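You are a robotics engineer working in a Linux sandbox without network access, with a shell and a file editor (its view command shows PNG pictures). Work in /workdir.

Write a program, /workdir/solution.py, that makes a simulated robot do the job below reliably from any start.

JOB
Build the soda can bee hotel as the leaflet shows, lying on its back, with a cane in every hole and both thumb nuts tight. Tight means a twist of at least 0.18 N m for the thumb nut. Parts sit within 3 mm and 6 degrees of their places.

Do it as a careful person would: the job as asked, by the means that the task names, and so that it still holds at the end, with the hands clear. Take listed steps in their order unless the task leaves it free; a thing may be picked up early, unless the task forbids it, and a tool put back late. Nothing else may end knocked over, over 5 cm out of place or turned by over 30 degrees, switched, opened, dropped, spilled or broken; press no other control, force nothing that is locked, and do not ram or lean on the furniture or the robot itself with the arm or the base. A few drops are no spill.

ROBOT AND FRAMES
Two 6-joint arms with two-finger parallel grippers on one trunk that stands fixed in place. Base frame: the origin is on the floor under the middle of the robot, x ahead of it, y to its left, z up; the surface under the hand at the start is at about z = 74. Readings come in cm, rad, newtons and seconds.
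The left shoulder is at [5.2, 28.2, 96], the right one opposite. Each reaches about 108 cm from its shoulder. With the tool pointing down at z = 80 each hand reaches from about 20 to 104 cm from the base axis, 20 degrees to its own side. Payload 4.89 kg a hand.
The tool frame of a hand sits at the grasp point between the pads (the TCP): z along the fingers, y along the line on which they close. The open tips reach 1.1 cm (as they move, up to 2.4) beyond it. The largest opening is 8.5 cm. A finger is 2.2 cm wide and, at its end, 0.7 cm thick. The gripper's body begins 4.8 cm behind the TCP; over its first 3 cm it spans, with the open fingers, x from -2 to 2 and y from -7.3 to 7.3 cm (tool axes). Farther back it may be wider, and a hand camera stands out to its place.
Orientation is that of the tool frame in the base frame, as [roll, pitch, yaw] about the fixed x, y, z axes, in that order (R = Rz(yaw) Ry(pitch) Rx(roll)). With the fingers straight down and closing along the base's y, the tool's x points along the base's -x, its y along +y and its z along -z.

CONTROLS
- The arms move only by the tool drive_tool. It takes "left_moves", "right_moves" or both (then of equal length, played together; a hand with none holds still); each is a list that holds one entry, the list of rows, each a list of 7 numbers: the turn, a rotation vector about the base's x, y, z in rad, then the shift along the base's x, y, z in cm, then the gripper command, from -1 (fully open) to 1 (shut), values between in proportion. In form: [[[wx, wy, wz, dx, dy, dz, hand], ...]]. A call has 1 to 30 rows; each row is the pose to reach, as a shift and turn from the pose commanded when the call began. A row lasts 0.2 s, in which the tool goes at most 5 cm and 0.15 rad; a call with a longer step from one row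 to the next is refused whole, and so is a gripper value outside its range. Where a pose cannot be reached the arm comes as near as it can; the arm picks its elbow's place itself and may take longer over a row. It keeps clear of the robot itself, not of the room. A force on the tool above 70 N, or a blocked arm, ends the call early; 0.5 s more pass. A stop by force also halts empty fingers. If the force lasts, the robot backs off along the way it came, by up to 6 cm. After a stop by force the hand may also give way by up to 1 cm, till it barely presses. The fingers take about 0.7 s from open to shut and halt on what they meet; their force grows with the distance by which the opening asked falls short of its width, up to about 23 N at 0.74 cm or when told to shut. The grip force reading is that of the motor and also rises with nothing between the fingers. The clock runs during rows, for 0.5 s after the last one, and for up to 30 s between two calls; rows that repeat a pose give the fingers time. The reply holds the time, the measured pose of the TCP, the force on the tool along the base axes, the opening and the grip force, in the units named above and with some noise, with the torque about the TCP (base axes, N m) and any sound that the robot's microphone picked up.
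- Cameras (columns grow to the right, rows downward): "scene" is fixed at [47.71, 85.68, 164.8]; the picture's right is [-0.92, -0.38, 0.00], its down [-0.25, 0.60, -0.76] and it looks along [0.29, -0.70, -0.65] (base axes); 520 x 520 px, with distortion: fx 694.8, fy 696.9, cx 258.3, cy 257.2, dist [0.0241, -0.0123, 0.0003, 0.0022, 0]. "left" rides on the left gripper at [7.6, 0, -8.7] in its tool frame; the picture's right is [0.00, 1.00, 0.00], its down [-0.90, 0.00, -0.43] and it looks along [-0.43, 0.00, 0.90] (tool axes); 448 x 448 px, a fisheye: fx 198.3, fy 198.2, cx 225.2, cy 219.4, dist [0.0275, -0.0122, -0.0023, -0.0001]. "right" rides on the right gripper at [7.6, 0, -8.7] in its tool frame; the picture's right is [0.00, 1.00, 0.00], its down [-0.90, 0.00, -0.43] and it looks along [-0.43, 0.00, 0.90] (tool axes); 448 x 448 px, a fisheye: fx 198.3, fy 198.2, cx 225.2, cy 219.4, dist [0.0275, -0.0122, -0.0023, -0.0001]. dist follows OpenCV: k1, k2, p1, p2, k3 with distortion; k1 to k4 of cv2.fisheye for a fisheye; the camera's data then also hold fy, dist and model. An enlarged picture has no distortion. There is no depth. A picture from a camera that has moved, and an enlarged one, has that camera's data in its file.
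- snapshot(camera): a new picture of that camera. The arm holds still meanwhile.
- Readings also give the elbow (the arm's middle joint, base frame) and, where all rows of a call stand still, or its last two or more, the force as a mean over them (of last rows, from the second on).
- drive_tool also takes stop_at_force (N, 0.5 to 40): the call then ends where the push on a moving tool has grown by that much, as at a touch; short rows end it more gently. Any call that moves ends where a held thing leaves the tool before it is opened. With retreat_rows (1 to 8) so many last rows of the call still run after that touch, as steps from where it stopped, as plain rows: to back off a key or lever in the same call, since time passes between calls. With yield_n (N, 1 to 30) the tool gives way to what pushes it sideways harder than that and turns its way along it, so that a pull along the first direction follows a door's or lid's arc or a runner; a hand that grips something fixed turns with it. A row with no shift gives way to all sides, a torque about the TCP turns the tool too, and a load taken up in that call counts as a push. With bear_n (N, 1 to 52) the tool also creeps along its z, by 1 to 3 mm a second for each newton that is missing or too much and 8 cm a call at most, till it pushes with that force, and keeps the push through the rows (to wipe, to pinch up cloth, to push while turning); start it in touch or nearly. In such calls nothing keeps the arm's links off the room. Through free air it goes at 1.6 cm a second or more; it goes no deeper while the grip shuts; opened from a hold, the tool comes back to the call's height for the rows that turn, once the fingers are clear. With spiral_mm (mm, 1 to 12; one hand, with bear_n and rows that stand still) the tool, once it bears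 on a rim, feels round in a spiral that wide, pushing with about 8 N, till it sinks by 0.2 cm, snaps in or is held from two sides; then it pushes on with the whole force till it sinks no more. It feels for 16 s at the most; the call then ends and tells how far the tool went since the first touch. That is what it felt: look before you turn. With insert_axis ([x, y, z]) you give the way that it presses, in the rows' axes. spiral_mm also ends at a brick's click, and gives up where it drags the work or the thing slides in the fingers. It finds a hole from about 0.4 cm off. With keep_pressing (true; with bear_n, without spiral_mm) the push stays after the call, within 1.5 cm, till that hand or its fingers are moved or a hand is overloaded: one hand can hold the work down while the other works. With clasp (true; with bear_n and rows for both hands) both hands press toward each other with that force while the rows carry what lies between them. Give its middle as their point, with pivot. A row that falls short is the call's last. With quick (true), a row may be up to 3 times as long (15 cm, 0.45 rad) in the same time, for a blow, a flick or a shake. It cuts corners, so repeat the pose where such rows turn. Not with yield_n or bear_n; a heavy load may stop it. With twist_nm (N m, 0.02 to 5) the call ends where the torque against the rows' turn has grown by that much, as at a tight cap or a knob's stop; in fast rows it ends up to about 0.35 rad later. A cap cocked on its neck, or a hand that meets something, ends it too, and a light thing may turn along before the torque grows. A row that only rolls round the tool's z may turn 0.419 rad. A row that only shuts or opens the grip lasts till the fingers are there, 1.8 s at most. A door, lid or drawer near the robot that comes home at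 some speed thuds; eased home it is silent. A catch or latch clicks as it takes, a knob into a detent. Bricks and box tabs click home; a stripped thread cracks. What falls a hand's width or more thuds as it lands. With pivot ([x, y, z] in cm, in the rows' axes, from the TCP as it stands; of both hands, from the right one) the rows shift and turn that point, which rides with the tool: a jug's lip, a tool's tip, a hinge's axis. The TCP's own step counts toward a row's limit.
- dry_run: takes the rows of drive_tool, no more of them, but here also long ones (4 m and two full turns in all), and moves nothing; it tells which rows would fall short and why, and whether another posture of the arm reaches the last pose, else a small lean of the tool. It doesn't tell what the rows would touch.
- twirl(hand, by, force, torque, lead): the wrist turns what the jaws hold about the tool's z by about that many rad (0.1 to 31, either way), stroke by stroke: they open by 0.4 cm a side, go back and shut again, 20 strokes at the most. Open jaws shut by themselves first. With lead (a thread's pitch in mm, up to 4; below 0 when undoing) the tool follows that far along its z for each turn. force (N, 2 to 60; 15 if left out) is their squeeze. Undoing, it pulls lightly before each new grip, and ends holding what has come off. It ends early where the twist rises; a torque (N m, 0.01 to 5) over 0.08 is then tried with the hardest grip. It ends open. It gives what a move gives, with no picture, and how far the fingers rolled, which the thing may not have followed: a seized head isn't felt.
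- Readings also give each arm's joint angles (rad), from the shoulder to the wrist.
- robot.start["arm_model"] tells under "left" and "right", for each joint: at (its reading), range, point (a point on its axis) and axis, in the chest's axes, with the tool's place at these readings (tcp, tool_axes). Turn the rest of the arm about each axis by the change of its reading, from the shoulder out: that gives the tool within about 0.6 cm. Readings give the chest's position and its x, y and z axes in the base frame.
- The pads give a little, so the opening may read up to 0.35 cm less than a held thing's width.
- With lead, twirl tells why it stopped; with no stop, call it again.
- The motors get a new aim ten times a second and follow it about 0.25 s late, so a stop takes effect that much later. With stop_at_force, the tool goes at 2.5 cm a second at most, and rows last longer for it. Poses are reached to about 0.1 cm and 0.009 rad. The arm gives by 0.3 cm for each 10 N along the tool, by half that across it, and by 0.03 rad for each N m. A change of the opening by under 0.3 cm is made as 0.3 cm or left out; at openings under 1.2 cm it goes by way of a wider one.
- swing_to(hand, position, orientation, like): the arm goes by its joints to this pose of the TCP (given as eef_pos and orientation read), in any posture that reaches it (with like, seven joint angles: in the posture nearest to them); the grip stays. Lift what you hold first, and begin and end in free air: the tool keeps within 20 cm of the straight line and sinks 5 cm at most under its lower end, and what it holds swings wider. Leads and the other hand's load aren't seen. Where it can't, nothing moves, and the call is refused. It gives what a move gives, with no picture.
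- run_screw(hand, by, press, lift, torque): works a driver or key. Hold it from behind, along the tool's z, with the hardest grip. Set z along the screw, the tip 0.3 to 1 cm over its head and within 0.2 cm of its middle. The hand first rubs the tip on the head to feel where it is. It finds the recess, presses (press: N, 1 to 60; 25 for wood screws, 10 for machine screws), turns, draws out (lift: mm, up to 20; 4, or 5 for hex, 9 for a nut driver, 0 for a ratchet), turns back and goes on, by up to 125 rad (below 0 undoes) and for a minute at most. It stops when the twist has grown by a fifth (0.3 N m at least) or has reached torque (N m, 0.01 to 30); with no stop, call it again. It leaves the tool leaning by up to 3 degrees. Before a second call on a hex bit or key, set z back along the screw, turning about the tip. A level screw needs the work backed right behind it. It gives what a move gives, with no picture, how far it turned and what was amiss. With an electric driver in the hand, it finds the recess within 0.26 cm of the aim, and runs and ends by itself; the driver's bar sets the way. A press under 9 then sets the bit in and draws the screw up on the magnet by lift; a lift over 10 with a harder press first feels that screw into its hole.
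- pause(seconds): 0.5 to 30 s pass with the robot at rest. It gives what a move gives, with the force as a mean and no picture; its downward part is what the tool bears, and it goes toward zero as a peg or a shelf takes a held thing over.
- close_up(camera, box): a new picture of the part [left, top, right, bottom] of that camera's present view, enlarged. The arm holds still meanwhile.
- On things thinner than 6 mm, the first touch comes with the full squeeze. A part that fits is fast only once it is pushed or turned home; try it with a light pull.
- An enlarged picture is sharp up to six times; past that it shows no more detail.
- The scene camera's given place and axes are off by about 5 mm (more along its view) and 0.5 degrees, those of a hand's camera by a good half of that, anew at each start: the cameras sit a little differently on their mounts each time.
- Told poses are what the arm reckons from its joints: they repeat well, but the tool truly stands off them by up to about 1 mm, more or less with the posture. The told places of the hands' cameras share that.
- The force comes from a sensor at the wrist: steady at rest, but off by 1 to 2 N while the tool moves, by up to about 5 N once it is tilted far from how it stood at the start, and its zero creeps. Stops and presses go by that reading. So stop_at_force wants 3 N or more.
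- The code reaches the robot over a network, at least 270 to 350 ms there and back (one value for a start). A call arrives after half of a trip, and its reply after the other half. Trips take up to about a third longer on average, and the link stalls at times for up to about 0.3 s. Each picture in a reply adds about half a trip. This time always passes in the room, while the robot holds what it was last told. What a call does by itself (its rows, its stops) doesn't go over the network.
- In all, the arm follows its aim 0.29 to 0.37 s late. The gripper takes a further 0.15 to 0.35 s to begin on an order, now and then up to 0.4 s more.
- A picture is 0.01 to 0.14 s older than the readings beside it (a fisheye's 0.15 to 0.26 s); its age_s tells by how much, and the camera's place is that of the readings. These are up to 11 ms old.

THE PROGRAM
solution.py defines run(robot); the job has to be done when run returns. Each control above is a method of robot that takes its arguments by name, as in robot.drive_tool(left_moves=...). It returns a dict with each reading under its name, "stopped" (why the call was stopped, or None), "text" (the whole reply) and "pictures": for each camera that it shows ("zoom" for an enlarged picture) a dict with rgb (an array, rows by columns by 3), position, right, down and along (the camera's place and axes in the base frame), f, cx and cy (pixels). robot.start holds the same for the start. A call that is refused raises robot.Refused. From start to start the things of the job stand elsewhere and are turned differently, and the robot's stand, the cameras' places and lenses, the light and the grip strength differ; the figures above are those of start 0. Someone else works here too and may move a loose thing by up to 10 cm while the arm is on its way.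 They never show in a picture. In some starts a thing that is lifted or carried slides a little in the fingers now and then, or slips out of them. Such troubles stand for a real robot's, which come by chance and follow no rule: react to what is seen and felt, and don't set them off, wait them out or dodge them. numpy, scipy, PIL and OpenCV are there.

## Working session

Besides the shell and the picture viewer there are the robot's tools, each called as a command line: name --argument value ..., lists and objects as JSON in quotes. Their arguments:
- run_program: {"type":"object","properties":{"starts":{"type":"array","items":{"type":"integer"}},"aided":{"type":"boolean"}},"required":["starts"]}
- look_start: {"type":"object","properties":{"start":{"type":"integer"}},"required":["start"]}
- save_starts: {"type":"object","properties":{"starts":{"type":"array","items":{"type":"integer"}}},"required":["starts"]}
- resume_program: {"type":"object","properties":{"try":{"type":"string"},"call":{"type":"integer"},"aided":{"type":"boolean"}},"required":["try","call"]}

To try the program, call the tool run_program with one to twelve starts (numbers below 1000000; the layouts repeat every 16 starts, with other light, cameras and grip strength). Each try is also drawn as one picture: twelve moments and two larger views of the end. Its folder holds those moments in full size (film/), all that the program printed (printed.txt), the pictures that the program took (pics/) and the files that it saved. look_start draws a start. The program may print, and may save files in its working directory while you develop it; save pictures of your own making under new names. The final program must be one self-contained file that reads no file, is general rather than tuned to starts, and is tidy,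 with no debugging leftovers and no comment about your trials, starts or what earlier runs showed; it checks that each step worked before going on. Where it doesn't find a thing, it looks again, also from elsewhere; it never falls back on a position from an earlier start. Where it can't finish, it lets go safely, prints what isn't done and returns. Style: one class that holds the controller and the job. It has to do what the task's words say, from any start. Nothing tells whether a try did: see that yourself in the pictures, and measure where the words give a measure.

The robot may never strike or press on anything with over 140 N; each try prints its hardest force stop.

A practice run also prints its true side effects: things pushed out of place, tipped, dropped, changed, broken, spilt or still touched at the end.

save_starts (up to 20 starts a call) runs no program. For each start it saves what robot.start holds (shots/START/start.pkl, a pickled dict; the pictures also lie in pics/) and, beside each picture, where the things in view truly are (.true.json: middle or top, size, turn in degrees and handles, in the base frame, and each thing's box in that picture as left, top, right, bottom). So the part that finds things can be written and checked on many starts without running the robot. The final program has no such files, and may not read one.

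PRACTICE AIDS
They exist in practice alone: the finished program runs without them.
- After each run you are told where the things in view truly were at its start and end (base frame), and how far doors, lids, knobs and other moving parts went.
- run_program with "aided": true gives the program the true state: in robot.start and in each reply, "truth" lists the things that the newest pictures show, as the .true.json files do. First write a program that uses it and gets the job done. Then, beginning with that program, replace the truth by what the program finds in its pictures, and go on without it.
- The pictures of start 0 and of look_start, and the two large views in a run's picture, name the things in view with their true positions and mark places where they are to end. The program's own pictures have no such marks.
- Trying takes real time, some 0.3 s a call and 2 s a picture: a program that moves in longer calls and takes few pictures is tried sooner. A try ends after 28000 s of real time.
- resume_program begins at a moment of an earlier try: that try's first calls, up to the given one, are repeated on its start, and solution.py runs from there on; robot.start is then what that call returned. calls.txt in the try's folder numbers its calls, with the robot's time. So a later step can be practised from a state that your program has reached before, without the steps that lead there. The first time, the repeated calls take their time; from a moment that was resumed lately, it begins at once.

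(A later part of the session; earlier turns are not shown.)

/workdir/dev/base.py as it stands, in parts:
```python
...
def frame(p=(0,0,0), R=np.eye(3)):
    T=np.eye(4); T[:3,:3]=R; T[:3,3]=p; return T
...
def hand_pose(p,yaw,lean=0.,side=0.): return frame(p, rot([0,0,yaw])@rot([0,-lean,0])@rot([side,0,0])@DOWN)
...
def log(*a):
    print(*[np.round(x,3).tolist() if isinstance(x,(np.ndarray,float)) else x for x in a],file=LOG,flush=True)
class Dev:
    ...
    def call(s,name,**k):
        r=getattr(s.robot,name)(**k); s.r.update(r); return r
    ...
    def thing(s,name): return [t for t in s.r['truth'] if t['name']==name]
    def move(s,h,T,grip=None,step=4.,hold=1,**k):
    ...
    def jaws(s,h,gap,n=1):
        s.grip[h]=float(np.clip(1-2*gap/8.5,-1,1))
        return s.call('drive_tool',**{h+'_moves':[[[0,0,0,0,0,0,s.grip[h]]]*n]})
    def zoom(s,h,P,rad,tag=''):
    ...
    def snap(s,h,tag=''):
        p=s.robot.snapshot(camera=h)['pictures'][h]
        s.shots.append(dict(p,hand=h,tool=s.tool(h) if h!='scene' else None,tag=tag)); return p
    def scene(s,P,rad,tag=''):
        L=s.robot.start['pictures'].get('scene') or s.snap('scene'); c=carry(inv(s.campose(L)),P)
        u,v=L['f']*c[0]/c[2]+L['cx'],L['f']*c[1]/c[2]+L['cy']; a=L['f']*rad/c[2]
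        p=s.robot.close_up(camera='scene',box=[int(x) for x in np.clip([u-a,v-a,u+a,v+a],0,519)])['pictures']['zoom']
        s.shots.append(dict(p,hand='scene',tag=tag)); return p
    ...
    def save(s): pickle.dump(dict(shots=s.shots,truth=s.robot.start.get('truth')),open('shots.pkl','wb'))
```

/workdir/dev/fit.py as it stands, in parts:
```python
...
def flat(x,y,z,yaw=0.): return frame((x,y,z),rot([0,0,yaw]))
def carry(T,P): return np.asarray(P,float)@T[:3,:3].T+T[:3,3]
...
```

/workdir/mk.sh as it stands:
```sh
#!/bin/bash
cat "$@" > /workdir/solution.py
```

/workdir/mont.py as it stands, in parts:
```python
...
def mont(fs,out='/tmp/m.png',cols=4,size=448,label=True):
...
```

View /tmp/m.png

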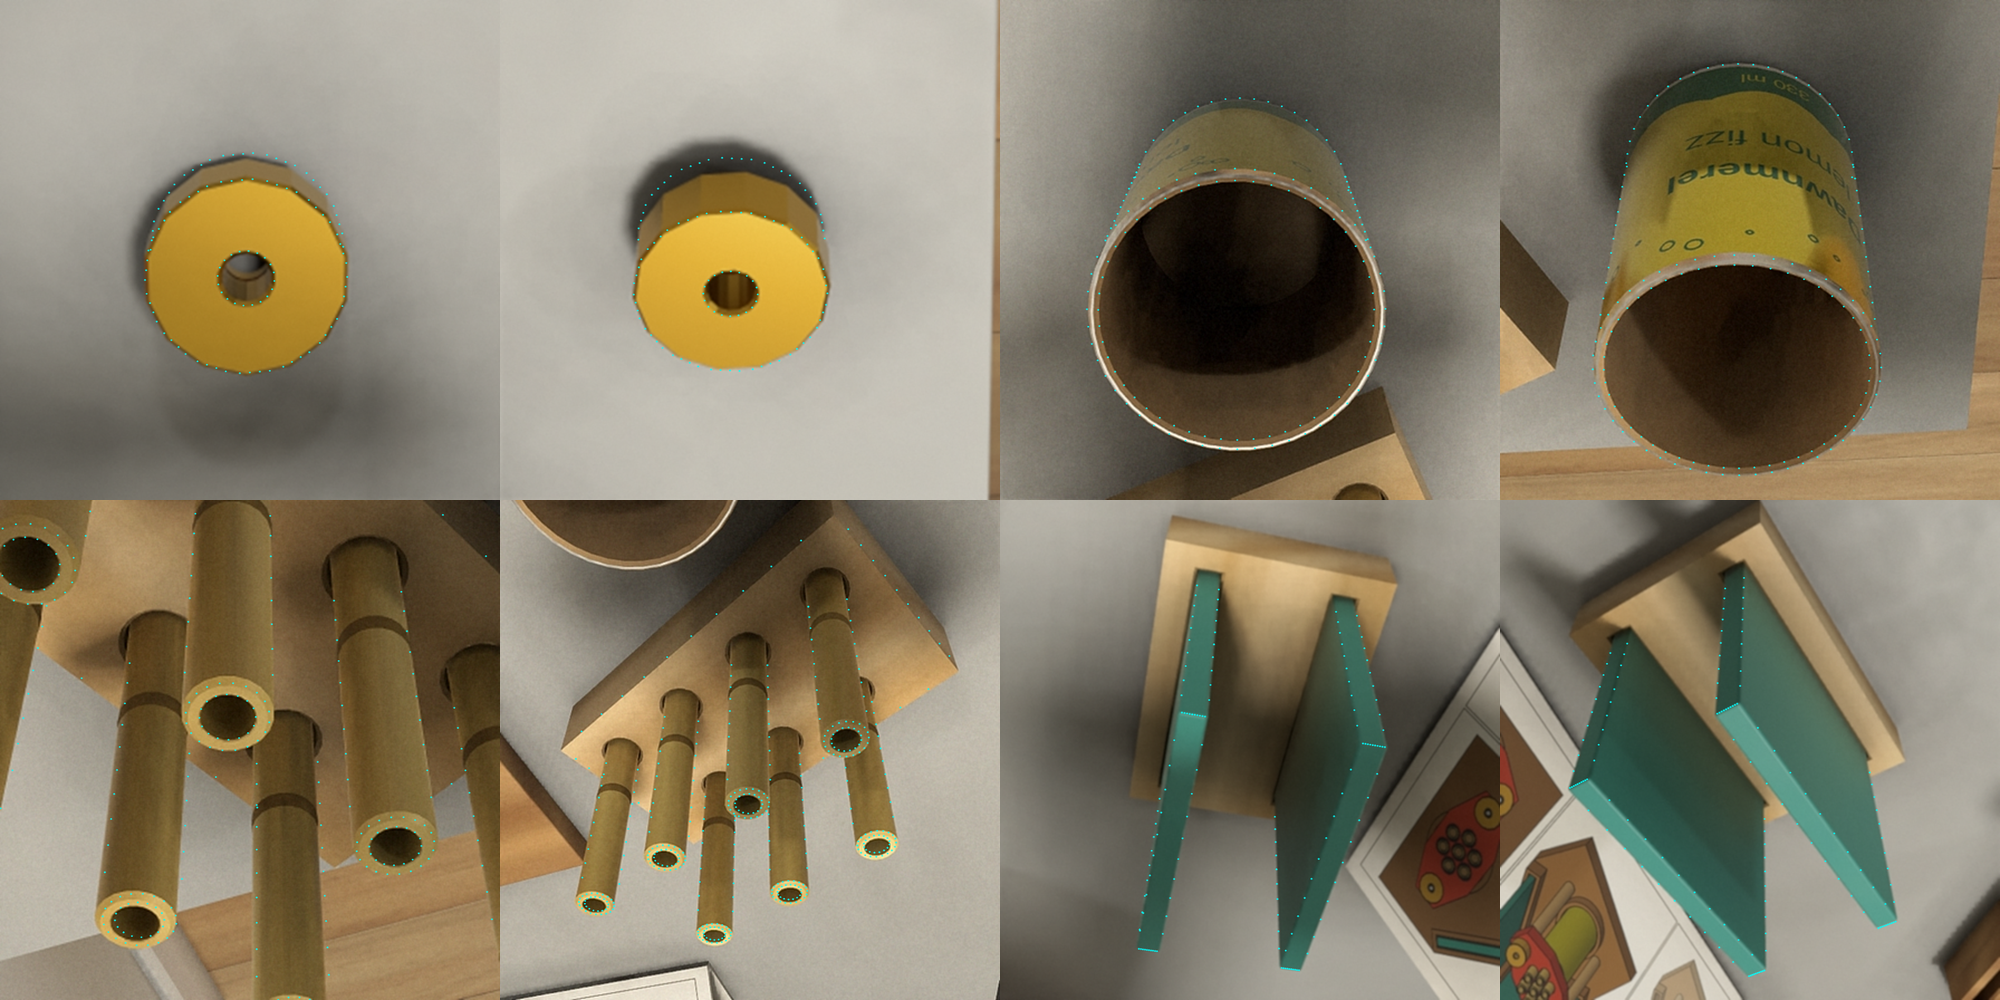

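```bash
cd /workdir
cat > dev/e2.py <<'E'
def st(s,h,tag):
    r=s.r; log(tag,r[h+'_eef_pos'],'F',r[h+'_wrist_force'],'M',r[h+'_moment'],'gap',r[h+'_finger_gap'],r[h+'_finger_force'],[l for l in r['text'].split('\n') if not l.startswith(('left','right','chest','time'))])
def tr(s,*names):
    s.snap('scene'); r=s.robot.snapshot(camera='right'); s.r['truth']=r['truth']
    for n in names: log('  T',n,[(t['centre'],t['yaw'],t['tilt']) for t in s.thing(n)])
def fine(s,h,T):
    s.move(h,T,hold=2); s.move(h,T,hold=2)
def run(robot):
    s=Dev(robot)
    B=flat(76.195,0.434,74,-3.095); by=-3.095+np.pi
    h='right'
    for gap in (8.5,6,2.8,1.3):
        s.move(h,hand_pose((70,-13.5-18*0,79),np.pi/2*0),grip=1-gap/4.25,hold=4) if 0 else None
    s.move(h,hand_pose((65,-35,105),0))
    h='left'
    s.move(h,hand_pose((65.644,17.857,95),by),grip=-1); fine(s,h,hand_pose((65.644,17.857,82),by)); s.zoom(h,(65.644,17.857,80),6,'can0')
    s.jaws(h,5.6); st(s,h,'can grip'); s.move(h,hand_pose((65.644,17.857,96),by)); s.call('pause',seconds=1); st(s,h,'can up'); s.zoom(h,(65.644,17.857,93),6,'can1')
    s.move(h,hand_pose((*B[:2,3],96),by)); fine(s,h,hand_pose((*B[:2,3],85.5),by)); s.snap(h,'can2'); s.scene((76,0,80),10)
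    s.move(h,hand_pose((*B[:2,3],83.0),by),step=.3,stop_at_force=6); st(s,h,'can down')
    s.jaws(h,7.5); s.move(h,hand_pose((*B[:2,3],97),by)); s.move(h,hand_pose((60,35,105),0)); tr(s,'lined can sleeve','back board')
    h='right'; P=(69.75,-22.78); y=-2.8363+np.pi
    s.move(h,hand_pose((*P,90),y),grip=1-7.5/4.25); fine(s,h,hand_pose((*P,76.1),y)); s.zoom(h,(*P,75),7,'plate0'); s.jaws(h,0); st(s,h,'plate grip')
    s.move(h,hand_pose((*P,91),y)); s.call('pause',seconds=1); st(s,h,'plate up'); s.snap(h,'plate1')
    s.move(h,hand_pose((*B[:2,3],91),by)); fine(s,h,hand_pose((*B[:2,3],89),by)); s.snap(h,'plate2'); s.zoom(h,(*B[:2,3],86),7,'plate2'); s.scene((76,0,82),10)
    s.move(h,hand_pose((*B[:2,3],85.6),by),step=.3,stop_at_force=6); st(s,h,'plate down')
    s.jaws(h,7.5); s.move(h,hand_pose((*B[:2,3],95),by)); s.zoom(h,(*B[:2,3],85),7,'plate3'); tr(s,'drilled face plate','back board')
    P=(62.887,-9.088); N=carry(B,(4.78,0,0))
    s.move(h,hand_pose((*P,95),0),grip=1-4.5/4.25); fine(s,h,hand_pose((*P,76.75),0)); s.zoom(h,(*P,75),2.5,'nut0'); s.jaws(h,0); st(s,h,'nut grip')
    s.move(h,hand_pose((*P,92),0)); s.call('pause',seconds=1); st(s,h,'nut up'); s.zoom(h,(*P,90),2.5,'nut1')
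    s.move(h,hand_pose((*N[:2],92),0)); fine(s,h,hand_pose((*N[:2],89.6),0)); s.zoom(h,(*N[:2],87),3,'nut2'); s.scene((*N[:2],86),5)
    s.move(h,hand_pose((*N[:2],88),0),step=.2,stop_at_force=4); st(s,h,'nut down'); s.scene((*N[:2],86),5); tr(s,'thumb nut')
    for i in range(4):
        r=s.call('twirl',hand=h,by=12,lead=1.0,torque=0.25); log(r['text']); tr(s,'thumb nut','back board'); s.scene((*N[:2],86),5)
    s.save()
E
./mk.sh dev/base.py dev/e2.py
```

```text
(no output)
```

run_program --starts '[10]' --aided true

```text
start 10: the program ran to its end; ended at 271 s after 75 calls; force stops 0; side effects: none; picture: runs/005_start10/film.png
truly, at the start (base frame, cm): back board middle [76.3, -3.5, 80.2], turned -177.0 degrees; lined can sleeve middle [65.6, 17.9, 78.2], turned -111.0 degrees; drilled face plate middle [69.7, -22.7, 74.6], turned -162.0 degrees; roof board middle [86.3, -25.7, 79.9], turned -80.0 degrees; roof board middle [91.2, -24.8, 79.9], turned -80.0 degrees; bamboo cane middle [73.2, 21.2, 79.7], turned -65.0 degrees; bamboo cane middle [74.7, 18.0, 79.7], turned -65.0 degrees; bamboo cane middle [76.2, 14.8, 79.7], turned -65.0 degrees; bamboo cane middle [77.6, 11.7, 79.7], turned -65.0 degrees; bamboo cane middle [77.6, 21.3, 79.7], turned -65.0 degrees; bamboo cane middle [79.1, 18.1, 79.7], turned -65.0 degrees; bamboo cane middle [80.5, 14.9, 79.7], turned -65.0 degrees; thumb nut middle [62.8, -9.1, 74.7], turned 116.0 degrees; thumb nut middle [69.5, -33.8, 74.7], turned -11.0 degrees; cane holder middle [77.2, 17.3, 75.5], turned -65.0 degrees; address label middle [69.5, -46.5, 81.5], turned -90.0 degrees
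truly, at the end (base frame, cm): back board middle [69.8, -5.7, 80.2], turned 116.0 degrees; lined can sleeve middle [73.3, -3.9, 79.7], turned -177.0 degrees; drilled face plate middle [73.3, -4.0, 84.6], turned 117.0 degrees; roof board middle [86.3, -25.7, 79.9], turned -80.0 degrees; roof board middle [91.2, -24.8, 79.9], turned -80.0 degrees; bamboo cane middle [73.2, 21.2, 79.7], turned -65.0 degrees; bamboo cane middle [74.7, 18.0, 79.7], turned -65.0 degrees; bamboo cane middle [76.2, 14.8, 79.7], turned -65.0 degrees; bamboo cane middle [77.6, 11.7, 79.7], turned -65.0 degrees; bamboo cane middle [77.6, 21.3, 79.7], turned -65.0 degrees; bamboo cane middle [79.1, 18.1, 79.7], turned -65.0 degrees; bamboo cane middle [80.5, 14.9, 79.7], turned -65.0 degrees; thumb nut middle [71.2, 0.3, 85.9], turned 35.0 degrees; thumb nut middle [69.5, -33.8, 74.7], turned -11.0 degrees; cane holder middle [77.2, 17.3, 75.5], turned -65.0 degrees; board holder middle [88.8, -25.3, 75.2], turned -80.0 degrees
```

```bash
cd /workdir; d=$(ls -d runs/* | tail -1); grep -v -E "^(left_|chest|right_elbow|right_ori)" $d/log.txt | cut -c1-300; tail -12 $d/calls.txt
```

```text
can grip [65.57, 17.79, 82.0] F [-0.2, -0.3, 0.2] M [0.0, -0.04, 0.02] gap 5.8 20.3 []
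can up [65.66, 17.9, 96.0] F [-0.1, -0.1, -0.2] M [0.03, -0.02, 0.0] gap 5.8 19.6 []
stopped stopped in row 12 (left hand): the force on the tool changed by as much as was asked; the commanded pose now lies on the row's line, as far along as the tool got
can down [76.23, 0.44, 83.5] F [-0.1, -0.4, 1.4] M [0.07, -0.04, 0.02] gap 5.8 19.9 ["stopped in row 12 (left hand): the force on the tool changed by as much as was asked; the commanded pose now lies on the row's line, as far along as the tool got"]
  T lined can sleeve [([76.2, 0.5, 79.7], -111.0, 0)]
  T back board [([76.3, -3.5, 80.2], -177.0, 0)]
plate grip [69.75, -22.8, 76.13] F [0.0, 0.0, 0.2] M [-0.02, -0.03, 0.01] gap 6.0 34.5 []
plate up [69.73, -22.78, 91.01] F [-0.4, 0.0, -0.7] M [-0.01, -0.06, 0.0] gap 6.0 34.6 []
stopped stopped in row 14 (right hand): the force on the tool changed by as much as was asked; the commanded pose now lies on the row's line, as far along as the tool got
plate down [76.13, 0.41, 86.18] F [0.3, 0.1, 0.7] M [-0.01, 0.0, 0.02] gap 6.0 34.6 ["stopped in row 14 (right hand): the force on the tool changed by as much as was asked; the commanded pose now lies on the row's line, as far along as the tool got"]
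  T drilled face plate [([76.1, 0.4, 84.6], -177.0, 0)]
  T back board [([76.3, -3.6, 80.2], -177.0, 0)]
nut grip [62.96, -9.06, 76.72] F [-0.4, 0.0, 0.3] M [0.03, -0.07, 0.0] gap 2.6 34.8 []
nut up [62.89, -9.09, 92.05] F [-0.3, 0.4, -0.8] M [-0.07, -0.03, -0.01] gap 2.6 35.0 []
stopped stopped in row 9 (right hand): the force on the tool changed by as much as was asked; the commanded pose now lies on the row's line, as far along as the tool got
nut down [71.39, 0.22, 88.53] F [0.1, -0.2, 0.5] M [0.05, -0.02, 0.0] gap 2.6 34.9 ["stopped in row 9 (right hand): the force on the tool changed by as much as was asked; the commanded pose now lies on the row's line, as far along as the tool got"]
  T thumb nut [([71.3, 0.2, 86.5], 111.0, 0), ([69.5, -33.8, 74.7], -11.0, 0)]
time: 139.6
right_eef_pos: [71.4, 0.27, 88.37]
right_wrist_force: [0.0, -0.3, 0.5]
right_mean force: [-0.15, -0.12, 0.18]
right_moment: [0.01, -0.01, 0.0]
right_finger_gap: 3.93
right_finger_force: 0.1
right_joint angles: [0.398, 0.789, 0.0, 1.127, 1.901, 1.56, -0.169]
fingers rolled: 12.008
strokes: 6
  T thumb nut [([71.3, 0.2, 86.3], 145.0, 0), ([69.5, -33.8, 74.7], -11.0, 0)]
  T back board [([76.3, -3.5, 80.2], -177.0, 0)]
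time: 185.2
right_eef_pos: [71.27, 0.26, 88.24]
right_wrist_force: [0.4, -0.7, 0.2]
right_mean force: [0.25, -0.48, 0.23]
right_moment: [0.08, 0.04, 0.0]
right_finger_gap: 3.93
right_finger_force: 0.1
right_joint angles: [0.398, 0.778, 0.0, 1.155, 1.936, 1.559, 2.403]
fingers rolled: 12.008
strokes: 5
  T thumb nut [([71.3, 0.3, 86.2], 178.0, 0), ([69.5, -33.8, 74.7], -11.0, 0)]
  T back board [([76.2, -3.5, 80.2], -178.0, 0)]
time: 241.8
right_eef_pos: [71.26, 0.4, 88.17]
right_wrist_force: [0.5, -0.7, -0.8]
right_mean force: [0.26, -0.39, -0.53]
right_moment: [0.06, 0.05, 0.0]
right_finger_gap: 3.93
right_finger_force: 0.1
right_joint angles: [0.398, 0.778, 0.0, 1.155, 1.941, 1.557, 1.831]
fingers rolled: 12.008
strokes: 5
  T thumb nut [([71.2, 0.4, 86.0], -149.0, 0), ([69.5, -33.8, 74.7], -11.0, 0)]
  T back board [([76.2, -3.4, 80.2], -178.0, 0)]
time: 269.3
right_eef_pos: [71.2, 0.35, 88.15]
right_wrist_force: [0.3, -0.2, -0.1]
right_mean force: [0.16, -0.17, -0.01]
right_moment: [0.0, 0.04, -0.01]
right_finger_gap: 3.93
right_finger_force: 0.0
right_joint angles: [0.398, 0.778, 0.0, 1.154, 1.934, 1.555, 0.939]
fingers rolled: 2.409
strokes: 3
stopped: the twist at the wrist rose to the torque asked for
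  T thumb nut [([71.2, 0.3, 85.9], 35.0, 0), ([69.5, -33.8, 74.7], -11.0, 0)]
  T back board [([69.8, -5.7, 80.2], 116.0, 0)]
64 185.2 s twirl
65 185.5 s snapshot
66 186.0 s snapshot
67 186.4 s close_up
68 241.8 s twirl
69 242.1 s snapshot
70 242.5 s snapshot
71 242.9 s close_up
72 269.3 s twirl
73 269.6 s snapshot
74 270.0 s snapshot
75 270.4 s close_up
```

```bash
cd /workdir; python3 - <<'E'
import pickle,mont
S=pickle.load(open('runs/005_start10/shots.pkl','rb'))['shots']
print([(i,s['hand'][0],s['tag']) for i,s in enumerate(S)])
ix=[i for i,s in enumerate(S) if s['tag'] in('can0','can1','can2','plate0','plate1','plate2','plate3','nut0','nut1','nut2')]
mont.mont([S[i]['rgb'] for i in ix+[len(S)-1]],cols=4,size=448)
E
```

```text
[(0, 'l', 'can0'), (1, 'l', 'can1'), (2, 'l', 'can2'), (3, 's', ''), (4, 's', ''), (5, 'r', 'plate0'), (6, 'r', 'plate1'), (7, 'r', 'plate2'), (8, 'r', 'plate2'), (9, 's', ''), (10, 'r', 'plate3'), (11, 's', ''), (12, 'r', 'nut0'), (13, 'r', 'nut1'), (14, 'r', 'nut2'), (15, 's', ''), (16, 's', ''), (17, 's', ''), (18, 's', ''), (19, 's', ''), (20, 's', ''), (21, 's', ''), (22, 's', ''), (23, 's', ''), (24, 's', ''), (25, 's', '')]
```

View /tmp/m.png

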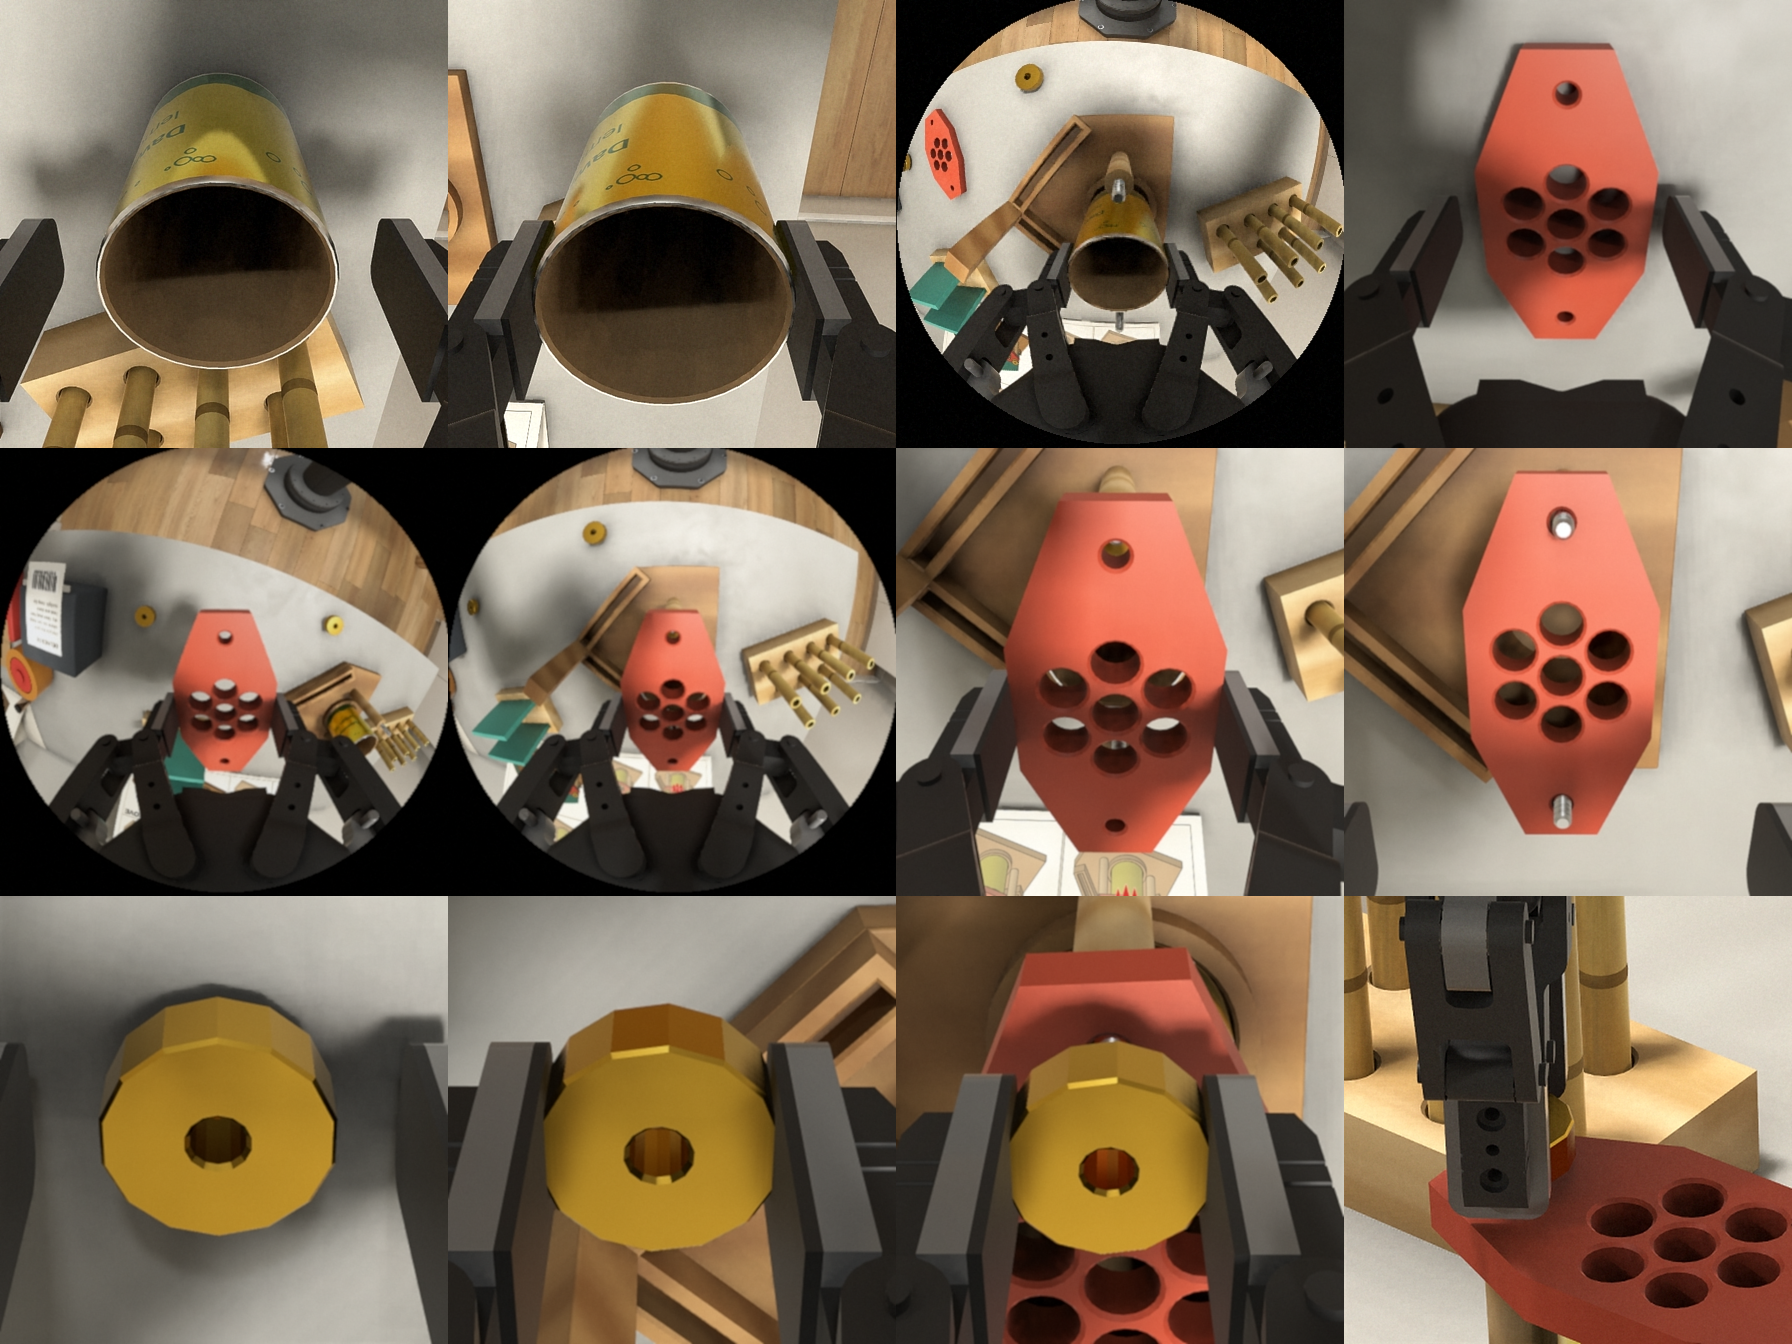

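```bash
cd /workdir
python3 - <<'E'
s=open('/workdir/dev/e2.py').read().split('def run')[0]
open('/workdir/dev/util.py','w').write(s)
E
cat > dev/e3.py <<'E'
def run(robot):
    s=Dev(robot); h='right'
    s.jaws(h,0); st(s,h,'grip'); s.call('pause',seconds=1); st(s,h,'rest')
    for i in range(16):
        r=s.call('drive_tool',right_moves=[[[0,0,-.08,0,0,0,1],[0,0,-.16,0,0,0,1]]+[[0,0,-.16,0,0,0,1]]*2],bear_n=15,keep_pressing=True)
        st(s,h,str(round(r['right_orientation'][2],3)))
        if i%3==2: tr(s,'thumb nut','back board')
        if abs(r['right_moment'][2])>.45: break
    tr(s,'thumb nut','back board'); s.scene((71,0,86),5)
    for i in range(10):
        r=s.call('drive_tool',right_moves=[[[0,0,.03,0,0,0,1],[0,0,.06,0,0,0,1]]+[[0,0,.06,0,0,0,1]]*2],bear_n=15,keep_pressing=True)
        st(s,h,str(round(r['right_orientation'][2],3)))
    tr(s,'thumb nut','back board')
    s.save()
E
./mk.sh dev/base.py dev/util.py dev/e3.py
```

```text
(no output)
```

resume_program --try "005_start10" --call 71 --aided true

```text
start 10: the program ran to its end; ended at 295 s after 46 calls; force stops 0; side effects: hotel nut0 is still touched; picture: runs/006_start10/film.png
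truly, at the start (base frame, cm): back board middle [76.3, -3.5, 80.2], turned -177.0 degrees; lined can sleeve middle [65.6, 17.9, 78.2], turned -111.0 degrees; drilled face plate middle [69.7, -22.7, 74.6], turned -162.0 degrees; roof board middle [86.3, -25.7, 79.9], turned -80.0 degrees; roof board middle [91.2, -24.8, 79.9], turned -80.0 degrees; bamboo cane middle [73.2, 21.2, 79.7], turned -65.0 degrees; bamboo cane middle [74.7, 18.0, 79.7], turned -65.0 degrees; bamboo cane middle [76.2, 14.8, 79.7], turned -65.0 degrees; bamboo cane middle [77.6, 11.7, 79.7], turned -65.0 degrees; bamboo cane middle [77.6, 21.3, 79.7], turned -65.0 degrees; bamboo cane middle [79.1, 18.1, 79.7], turned -65.0 degrees; bamboo cane middle [80.5, 14.9, 79.7], turned -65.0 degrees; thumb nut middle [62.8, -9.1, 74.7], turned 116.0 degrees; thumb nut middle [69.5, -33.8, 74.7], turned -11.0 degrees; cane holder middle [77.2, 17.3, 75.5], turned -65.0 degrees; address label middle [69.5, -46.5, 81.5], turned -90.0 degrees
truly, at the end (base frame, cm): back board middle [76.3, -3.4, 80.2], turned -178.0 degrees; lined can sleeve middle [76.1, 0.6, 79.7], turned -112.0 degrees; drilled face plate middle [76.1, 0.5, 84.6], turned -178.0 degrees; roof board middle [86.3, -25.7, 79.9], turned -80.0 degrees; roof board middle [91.2, -24.8, 79.9], turned -80.0 degrees; bamboo cane middle [73.2, 21.2, 79.7], turned -65.0 degrees; bamboo cane middle [74.7, 18.0, 79.7], turned -65.0 degrees; bamboo cane middle [76.2, 14.8, 79.7], turned -65.0 degrees; bamboo cane middle [77.6, 11.7, 79.7], turned -65.0 degrees; bamboo cane middle [77.6, 21.3, 79.7], turned -65.0 degrees; bamboo cane middle [79.1, 18.1, 79.7], turned -65.0 degrees; bamboo cane middle [80.5, 14.9, 79.7], turned -65.0 degrees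; thumb nut middle [71.4, 0.4, 85.9], turned 174.0 degrees; thumb nut middle [69.5, -33.8, 74.7], turned -11.0 degrees; cane holder middle [77.2, 17.3, 75.5], turned -65.0 degrees; board holder middle [88.8, -25.3, 75.2], turned -80.0 degrees
```

```bash
cd /workdir; d=$(ls -d runs/* | tail -1); echo $d; cut -c1-250 $d/log.txt
```

```text
runs/006_start10
grip [71.26, 0.41, 88.18] F [-0.3, 0.0, -0.1] M [-0.03, 0.08, 0.0] gap 2.6 34.2 []
rest [71.26, 0.41, 88.18] F [-0.4, -0.1, -0.4] M [-0.02, 0.06, 0.0] gap 2.6 34.9 []
1.553 [71.26, 0.41, 88.17] F [-3.6, -2.4, 15.4] M [0.03, 0.08, 0.04] gap 2.6 34.5 []
1.389 [71.27, 0.42, 88.15] F [-2.8, -2.0, 14.3] M [0.0, 0.19, 0.02] gap 2.6 34.5 []
1.232 [71.27, 0.42, 88.15] F [-2.1, -2.9, 15.1] M [0.09, 0.32, 0.03] gap 2.6 35.0 []
  T thumb nut [([71.3, 0.4, 86.0], -177.0, 0), ([69.5, -33.8, 74.7], -11.0, 0)]
  T back board [([76.2, -3.4, 80.2], -178.0, 0)]
1.073 [71.27, 0.42, 88.14] F [-3.6, -2.6, 14.6] M [0.0, 0.14, 0.02] gap 2.6 34.9 []
0.909 [71.28, 0.43, 88.13] F [-3.1, -2.2, 15.1] M [-0.06, 0.2, 0.04] gap 2.6 34.7 []
0.752 [71.29, 0.44, 88.12] F [-3.2, -2.9, 14.5] M [0.08, 0.15, 0.0] gap 2.6 34.6 []
  T thumb nut [([71.3, 0.4, 85.9], 156.0, 0), ([69.5, -33.8, 74.7], -11.0, 0)]
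  T back board [([76.2, -3.4, 80.2], -178.0, 0)]
0.592 [71.31, 0.44, 88.13] F [-3.5, -2.8, 14.2] M [-0.07, 0.07, 0.03] gap 2.6 34.8 []
0.487 [71.31, 0.43, 88.13] F [-4.0, 0.5, 14.7] M [-0.05, 0.16, 0.02] gap 2.6 34.5 []
0.487 [71.31, 0.43, 88.13] F [-3.9, 0.5, 14.4] M [-0.05, 0.18, 0.01] gap 2.6 34.4 []
  T thumb nut [([71.3, 0.4, 85.9], 141.0, 0), ([69.5, -33.8, 74.7], -11.0, 0)]
  T back board [([76.2, -3.4, 80.2], -178.0, 0)]
0.487 [71.32, 0.43, 88.13] F [-3.6, 0.1, 14.6] M [0.01, 0.16, 0.0] gap 2.6 34.6 []
0.487 [71.32, 0.43, 88.13] F [-3.5, 0.3, 14.5] M [-0.03, 0.17, 0.0] gap 2.6 34.2 []
0.487 [71.32, 0.43, 88.12] F [-3.4, 0.4, 14.6] M [-0.03, 0.16, -0.01] gap 2.6 34.8 []
  T thumb nut [([71.3, 0.4, 85.9], 141.0, 0), ([69.5, -33.8, 74.7], -11.0, 0)]
  T back board [([76.2, -3.4, 80.2], -178.0, 0)]
0.487 [71.33, 0.43, 88.12] F [-3.2, 0.2, 14.4] M [0.0, 0.17, -0.02] gap 2.6 34.8 []
0.487 [71.33, 0.43, 88.12] F [-3.2, 0.7, 14.3] M [-0.07, 0.17, -0.02] gap 2.6 34.6 []
0.485 [71.33, 0.43, 88.12] F [-3.1, 0.3, 14.5] M [-0.01, 0.16, -0.02] gap 2.6 35.1 []
  T thumb nut [([71.3, 0.4, 85.9], 141.0, 0), ([69.5, -33.8, 74.7], -11.0, 0)]
  T back board [([76.3, -3.4, 80.2], -178.0, 0)]
0.485 [71.34, 0.42, 88.12] F [-3.0, 0.1, 14.2] M [0.03, 0.15, -0.04] gap 2.6 34.6 []
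  T thumb nut [([71.3, 0.4, 85.9], 141.0, 0), ([69.5, -33.8, 74.7], -11.0, 0)]
  T back board [([76.3, -3.4, 80.2], -178.0, 0)]
0.533 [71.34, 0.43, 88.12] F [-3.3, -1.1, 16.1] M [0.11, -0.01, -0.05] gap 2.6 34.6 []
0.592 [71.35, 0.42, 88.11] F [-2.1, -0.5, 13.9] M [-0.01, 0.1, -0.02] gap 2.6 35.1 []
0.651 [71.36, 0.43, 88.1] F [-3.2, -1.0, 16.0] M [0.12, 0.05, -0.03] gap 2.6 34.8 []
0.707 [71.36, 0.43, 88.1] F [-2.3, -0.7, 14.7] M [0.03, 0.11, -0.03] gap 2.6 35.0 []
0.768 [71.36, 0.44, 88.08] F [-2.3, -0.6, 16.6] M [0.03, 0.06, -0.04] gap 2.6 34.9 []
0.831 [71.36, 0.44, 88.08] F [-1.7, -0.1, 14.3] M [-0.01, 0.21, -0.02] gap 2.57 35.1 []
0.888 [71.36, 0.44, 88.08] F [-2.8, -0.8, 16.1] M [0.11, 0.1, -0.03] gap 2.6 34.9 []
0.953 [71.38, 0.44, 88.07] F [-1.8, -0.2, 14.2] M [0.06, -0.01, -0.02] gap 2.57 35.1 []
1.011 [71.37, 0.44, 88.07] F [-2.4, -0.5, 16.5] M [0.14, 0.14, -0.05] gap 2.57 34.4 []
1.068 [71.38, 0.45, 88.07] F [-1.7, -0.4, 14.8] M [0.14, 0.08, -0.03] gap 2.57 34.8 []
  T thumb nut [([71.4, 0.4, 85.9], 174.0, 0), ([69.5, -33.8, 74.7], -11.0, 0)]
  T back board [([76.3, -3.4, 80.2], -178.0, 0)]
```

```bash
cd /workdir; cat > dev/e3.py <<'E'
def st(s,h,tag):
    r=s.r; log(tag,r[h+'_eef_pos'],'F',r[h+'_wrist_force'],'Mz',r[h+'_moment'][2],r[h+'_finger_gap'],r['stopped'] or '')
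def run(robot):
    s=Dev(robot); h='right'; g=s.grip[h]
    s.call('drive_tool',right_moves=[[[0,0,.3*k,0,0,0,g] for k in range(1,11)]])
    s.jaws(h,0); st(s,h,'grip')
    s.call('drive_tool',right_moves=[[[0,0,-.2*k,0,0,0,1] for k in range(1,7)]],bear_n=15,keep_pressing=True)
    for i in range(30):
        r=s.call('drive_tool',right_moves=[[[0,0,-.05,0,0,0,1]]+[[0,0,-.1,0,0,0,1]]*2],bear_n=15,keep_pressing=True)
        st(s,h,str(round(r['right_orientation'][2],3)))
        if abs(r['right_moment'][2])>.2: tr(s,'thumb nut','back board')
        if abs(r['right_moment'][2])>.45: break
    for i in range(8):
        r=s.call('drive_tool',right_moves=[[[0,0,.03,0,0,0,1]]+[[0,0,.06,0,0,0,1]]*2],bear_n=15,keep_pressing=True)
        st(s,h,str(round(r['right_orientation'][2],3)))
    tr(s,'thumb nut','back board')
    s.save()
E
./mk.sh dev/base.py dev/util.py dev/e3.py
```

```text
(no output)
```

resume_program --try "005_start10" --call 71 --aided true

```text
start 10: the program ran to its end; ended at 280 s after 31 calls; force stops 0; side effects: hotel nut0 is still touched; picture: runs/007_start10/film.png
truly, at the start (base frame, cm): back board middle [76.3, -3.5, 80.2], turned -177.0 degrees; lined can sleeve middle [65.6, 17.9, 78.2], turned -111.0 degrees; drilled face plate middle [69.7, -22.7, 74.6], turned -162.0 degrees; roof board middle [86.3, -25.7, 79.9], turned -80.0 degrees; roof board middle [91.2, -24.8, 79.9], turned -80.0 degrees; bamboo cane middle [73.2, 21.2, 79.7], turned -65.0 degrees; bamboo cane middle [74.7, 18.0, 79.7], turned -65.0 degrees; bamboo cane middle [76.2, 14.8, 79.7], turned -65.0 degrees; bamboo cane middle [77.6, 11.7, 79.7], turned -65.0 degrees; bamboo cane middle [77.6, 21.3, 79.7], turned -65.0 degrees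; bamboo cane middle [79.1, 18.1, 79.7], turned -65.0 degrees; bamboo cane middle [80.5, 14.9, 79.7], turned -65.0 degrees; thumb nut middle [62.8, -9.1, 74.7], turned 116.0 degrees; thumb nut middle [69.5, -33.8, 74.7], turned -11.0 degrees; cane holder middle [77.2, 17.3, 75.5], turned -65.0 degrees; address label middle [69.5, -46.5, 81.5], turned -90.0 degrees
truly, at the end (base frame, cm): back board middle [76.2, -3.4, 80.2], turned -178.0 degrees; lined can sleeve middle [76.0, 0.6, 79.7], turned -112.0 degrees; drilled face plate middle [76.0, 0.5, 84.6], turned -178.0 degrees; roof board middle [86.3, -25.7, 79.9], turned -80.0 degrees; roof board middle [91.2, -24.8, 79.9], turned -80.0 degrees; bamboo cane middle [73.2, 21.2, 79.7], turned -65.0 degrees; bamboo cane middle [74.7, 18.0, 79.7], turned -65.0 degrees; bamboo cane middle [76.2, 14.8, 79.7], turned -65.0 degrees; bamboo cane middle [77.6, 11.7, 79.7], turned -65.0 degrees; bamboo cane middle [77.6, 21.3, 79.7], turned -65.0 degrees; bamboo cane middle [79.1, 18.1, 79.7], turned -65.0 degrees; bamboo cane middle [80.5, 14.9, 79.7], turned -65.0 degrees; thumb nut middle [71.3, 0.4, 85.9], turned 112.0 degrees; thumb nut middle [69.5, -33.8, 74.7], turned -11.0 degrees; cane holder middle [77.2, 17.3, 75.5], turned -65.0 degrees; board holder middle [88.8, -25.3, 75.2], turned -80.0 degrees
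```

```bash
cd /workdir; d=$(ls -d runs/* | tail -1); echo $d; cut -c1-150 $d/log.txt
```

```text
runs/007_start10
grip [71.25, 0.46, 88.16] F [-0.3, 0.0, 0.2] Mz 0.02 2.72 
-2.871 [71.32, 0.43, 88.01] F [-2.0, 0.0, 16.6] Mz 0.04 2.6 
-2.969 [71.33, 0.42, 88.0] F [-1.6, 0.4, 14.5] Mz 0.03 2.6 
-3.075 [71.34, 0.41, 87.99] F [-0.9, -2.7, 14.8] Mz -0.01 2.6 
3.114 [71.35, 0.41, 87.98] F [-1.8, -2.7, 14.3] Mz 0.14 2.6 
3.016 [71.35, 0.4, 87.97] F [-1.4, -3.1, 14.1] Mz 0.21 2.6 
  T thumb nut [([71.3, 0.4, 85.9], 106.0, 0), ([69.5, -33.8, 74.7], -11.0, 0)]
  T back board [([76.2, -3.4, 80.2], -178.0, 0)]
2.918 [71.35, 0.41, 87.94] F [0.5, -0.9, 14.6] Mz 0.33 2.6 
  T thumb nut [([71.3, 0.4, 85.9], 101.0, 0), ([69.5, -33.8, 74.7], -11.0, 0)]
  T back board [([76.2, -3.4, 80.2], -178.0, 0)]
2.82 [71.35, 0.4, 87.92] F [-1.3, -2.6, 14.8] Mz 0.41 2.6 
  T thumb nut [([71.3, 0.4, 85.9], 96.0, 0), ([69.5, -33.8, 74.7], -11.0, 0)]
  T back board [([76.2, -3.4, 80.2], -178.0, 0)]
2.725 [71.35, 0.41, 87.91] F [-1.2, -2.9, 14.3] Mz 0.5 2.64 
  T thumb nut [([71.3, 0.4, 85.9], 91.0, 0), ([69.5, -33.8, 74.7], -11.0, 0)]
  T back board [([76.2, -3.4, 80.2], -178.0, 0)]
2.761 [71.36, 0.43, 87.89] F [-1.4, -2.7, 14.2] Mz -0.2 2.6 
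2.813 [71.35, 0.41, 87.79] F [0.1, 0.2, 13.9] Mz -0.38 2.6 
2.874 [71.37, 0.41, 87.77] F [0.3, 0.2, 13.4] Mz -0.32 2.64 
2.936 [71.36, 0.41, 87.75] F [-0.5, -0.1, 14.9] Mz -0.3 2.64 
2.997 [71.36, 0.42, 87.74] F [0.2, 0.0, 14.0] Mz -0.28 2.64 
3.058 [71.36, 0.42, 87.74] F [0.4, -0.6, 14.2] Mz -0.21 2.64 
3.121 [71.36, 0.45, 87.76] F [0.3, 0.1, 13.9] Mz -0.14 2.64 
-3.101 [71.36, 0.45, 87.75] F [0.2, -0.3, 14.4] Mz -0.11 2.6 
  T thumb nut [([71.3, 0.4, 85.9], 112.0, 0), ([69.5, -33.8, 74.7], -11.0, 0)]
  T back board [([76.2, -3.4, 80.2], -178.0, 0)]
```

```bash
cd /workdir
cat > dev/e4.py <<'E'
def run(robot):
    s=Dev(robot); h='right'
    t=s.thing('back board')[0]; B=flat(*t['centre'][:2],74,np.radians(t['yaw']))@flat(0,-4,0)
    P=carry(B,(0,11.45,10.3)); yaw=np.radians(t['yaw']+135)
    s.move('left',hand_pose((55,45,108),0))
    T=hand_pose(P,yaw,.45)
    s.move(h,T@frame((0,0,-10)),grip=1-5/4.25); fine(s,h,T); st(s,h,'at'); s.scene(P,14); s.snap(h)
    s.jaws(h,0); st(s,h,'grip'); tr(s,'back board')
    for k in range(3):
        T=frame((-1.5,-.5,0))@T
        s.move(h,T,step=.5); st(s,h,'drag'); tr(s,'back board')
    c=carry(B,(0,4,0))+[-4.5,-1.5,0]
    for k in range(3):
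        T=frame(c)@flat(0,0,0,-.12)@frame(-c)@T
        s.move(h,T,step=.3); st(s,h,'turn'); tr(s,'back board')
    s.scene(P,16)
    for k in range(2):
        T=frame((0,0,.4))@T
        s.move(h,T,step=.3); s.call('pause',seconds=2); st(s,h,'lift'); tr(s,'back board')
    T=frame((0,0,-.8))@T
    s.move(h,T,step=.3);s.jaws(h,5); s.move(h,T@frame((0,0,-10))); tr(s,'back board')
    s.move(h,hand_pose((70,-10,100),1.5)); s.scene((68,-10,108),16)
    s.move(h,hand_pose((70,-10,100),0)); s.scene((68,-10,108),16)
    s.move(h,hand_pose((70,-10,100),-1.2)); s.scene((68,-10,108),16)
    s.jaws(h,1); s.scene((68,-10,108),16)
    s.move(h,hand_pose((70,-10,100),.4)); s.scene((68,-10,108),16)
    s.save()
E
./mk.sh dev/base.py dev/util.py dev/e4.py
```

```text
(no output)
```

run_program --starts '[1]' --aided true

```text
start 1: the program ran to its end; ended at 69 s after 53 calls; force stops 0; side effects: none; picture: runs/008_start1/film.png
truly, at the start (base frame, cm): back board middle [89.7, -2.8, 80.2], turned -94.0 degrees; lined can sleeve middle [71.5, -0.7, 78.2], turned -75.0 degrees; drilled face plate middle [73.4, -14.2, 74.6], turned 79.0 degrees; roof board middle [87.7, -26.4, 79.9], turned -77.0 degrees; roof board middle [92.5, -25.2, 79.9], turned -77.0 degrees; bamboo cane middle [77.8, 21.2, 79.7], turned -72.0 degrees; bamboo cane middle [78.9, 17.9, 79.7], turned -72.0 degrees; bamboo cane middle [80.0, 14.5, 79.7], turned -72.0 degrees; bamboo cane middle [81.1, 11.2, 79.7], turned -72.0 degrees; bamboo cane middle [82.2, 20.8, 79.7], turned -72.0 degrees; bamboo cane middle [83.3, 17.5, 79.7], turned -72.0 degrees; bamboo cane middle [84.4, 14.1, 79.7], turned -72.0 degrees; thumb nut middle [68.8, -26.7, 74.7], turned 85.0 degrees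; thumb nut middle [77.1, -27.3, 74.7], turned -156.0 degrees; cane holder middle [81.4, 16.8, 75.5], turned -72.0 degrees; address label middle [74.5, -46.5, 81.5], turned -90.0 degrees
truly, at the end (base frame, cm): back board middle [85.2, -4.4, 80.2], turned -115.0 degrees; lined can sleeve middle [71.5, -0.7, 78.2], turned -75.0 degrees; drilled face plate middle [71.6, -14.7, 74.6], turned 89.0 degrees; roof board middle [87.7, -26.4, 79.9], turned -77.0 degrees; roof board middle [92.5, -25.2, 79.9], turned -77.0 degrees; bamboo cane middle [77.8, 21.2, 79.7], turned -72.0 degrees; bamboo cane middle [78.9, 17.9, 79.7], turned -72.0 degrees; bamboo cane middle [80.0, 14.5, 79.7], turned -72.0 degrees; bamboo cane middle [81.1, 11.2, 79.7], turned -72.0 degrees; bamboo cane middle [82.2, 20.8, 79.7], turned -72.0 degrees; bamboo cane middle [83.3, 17.5, 79.7], turned -72.0 degrees; bamboo cane middle [84.4, 14.1, 79.7], turned -72.0 degrees; thumb nut middle [68.8, -26.7, 74.7], turned 85.0 degrees; thumb nut middle [77.1, -27.3, 74.7], turned -156.0 degrees; board holder middle [90.1, -25.8, 75.2], turned -77.0 degrees; cane holder middle [81.4, 16.8, 75.5], turned -72.0 degrees
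```

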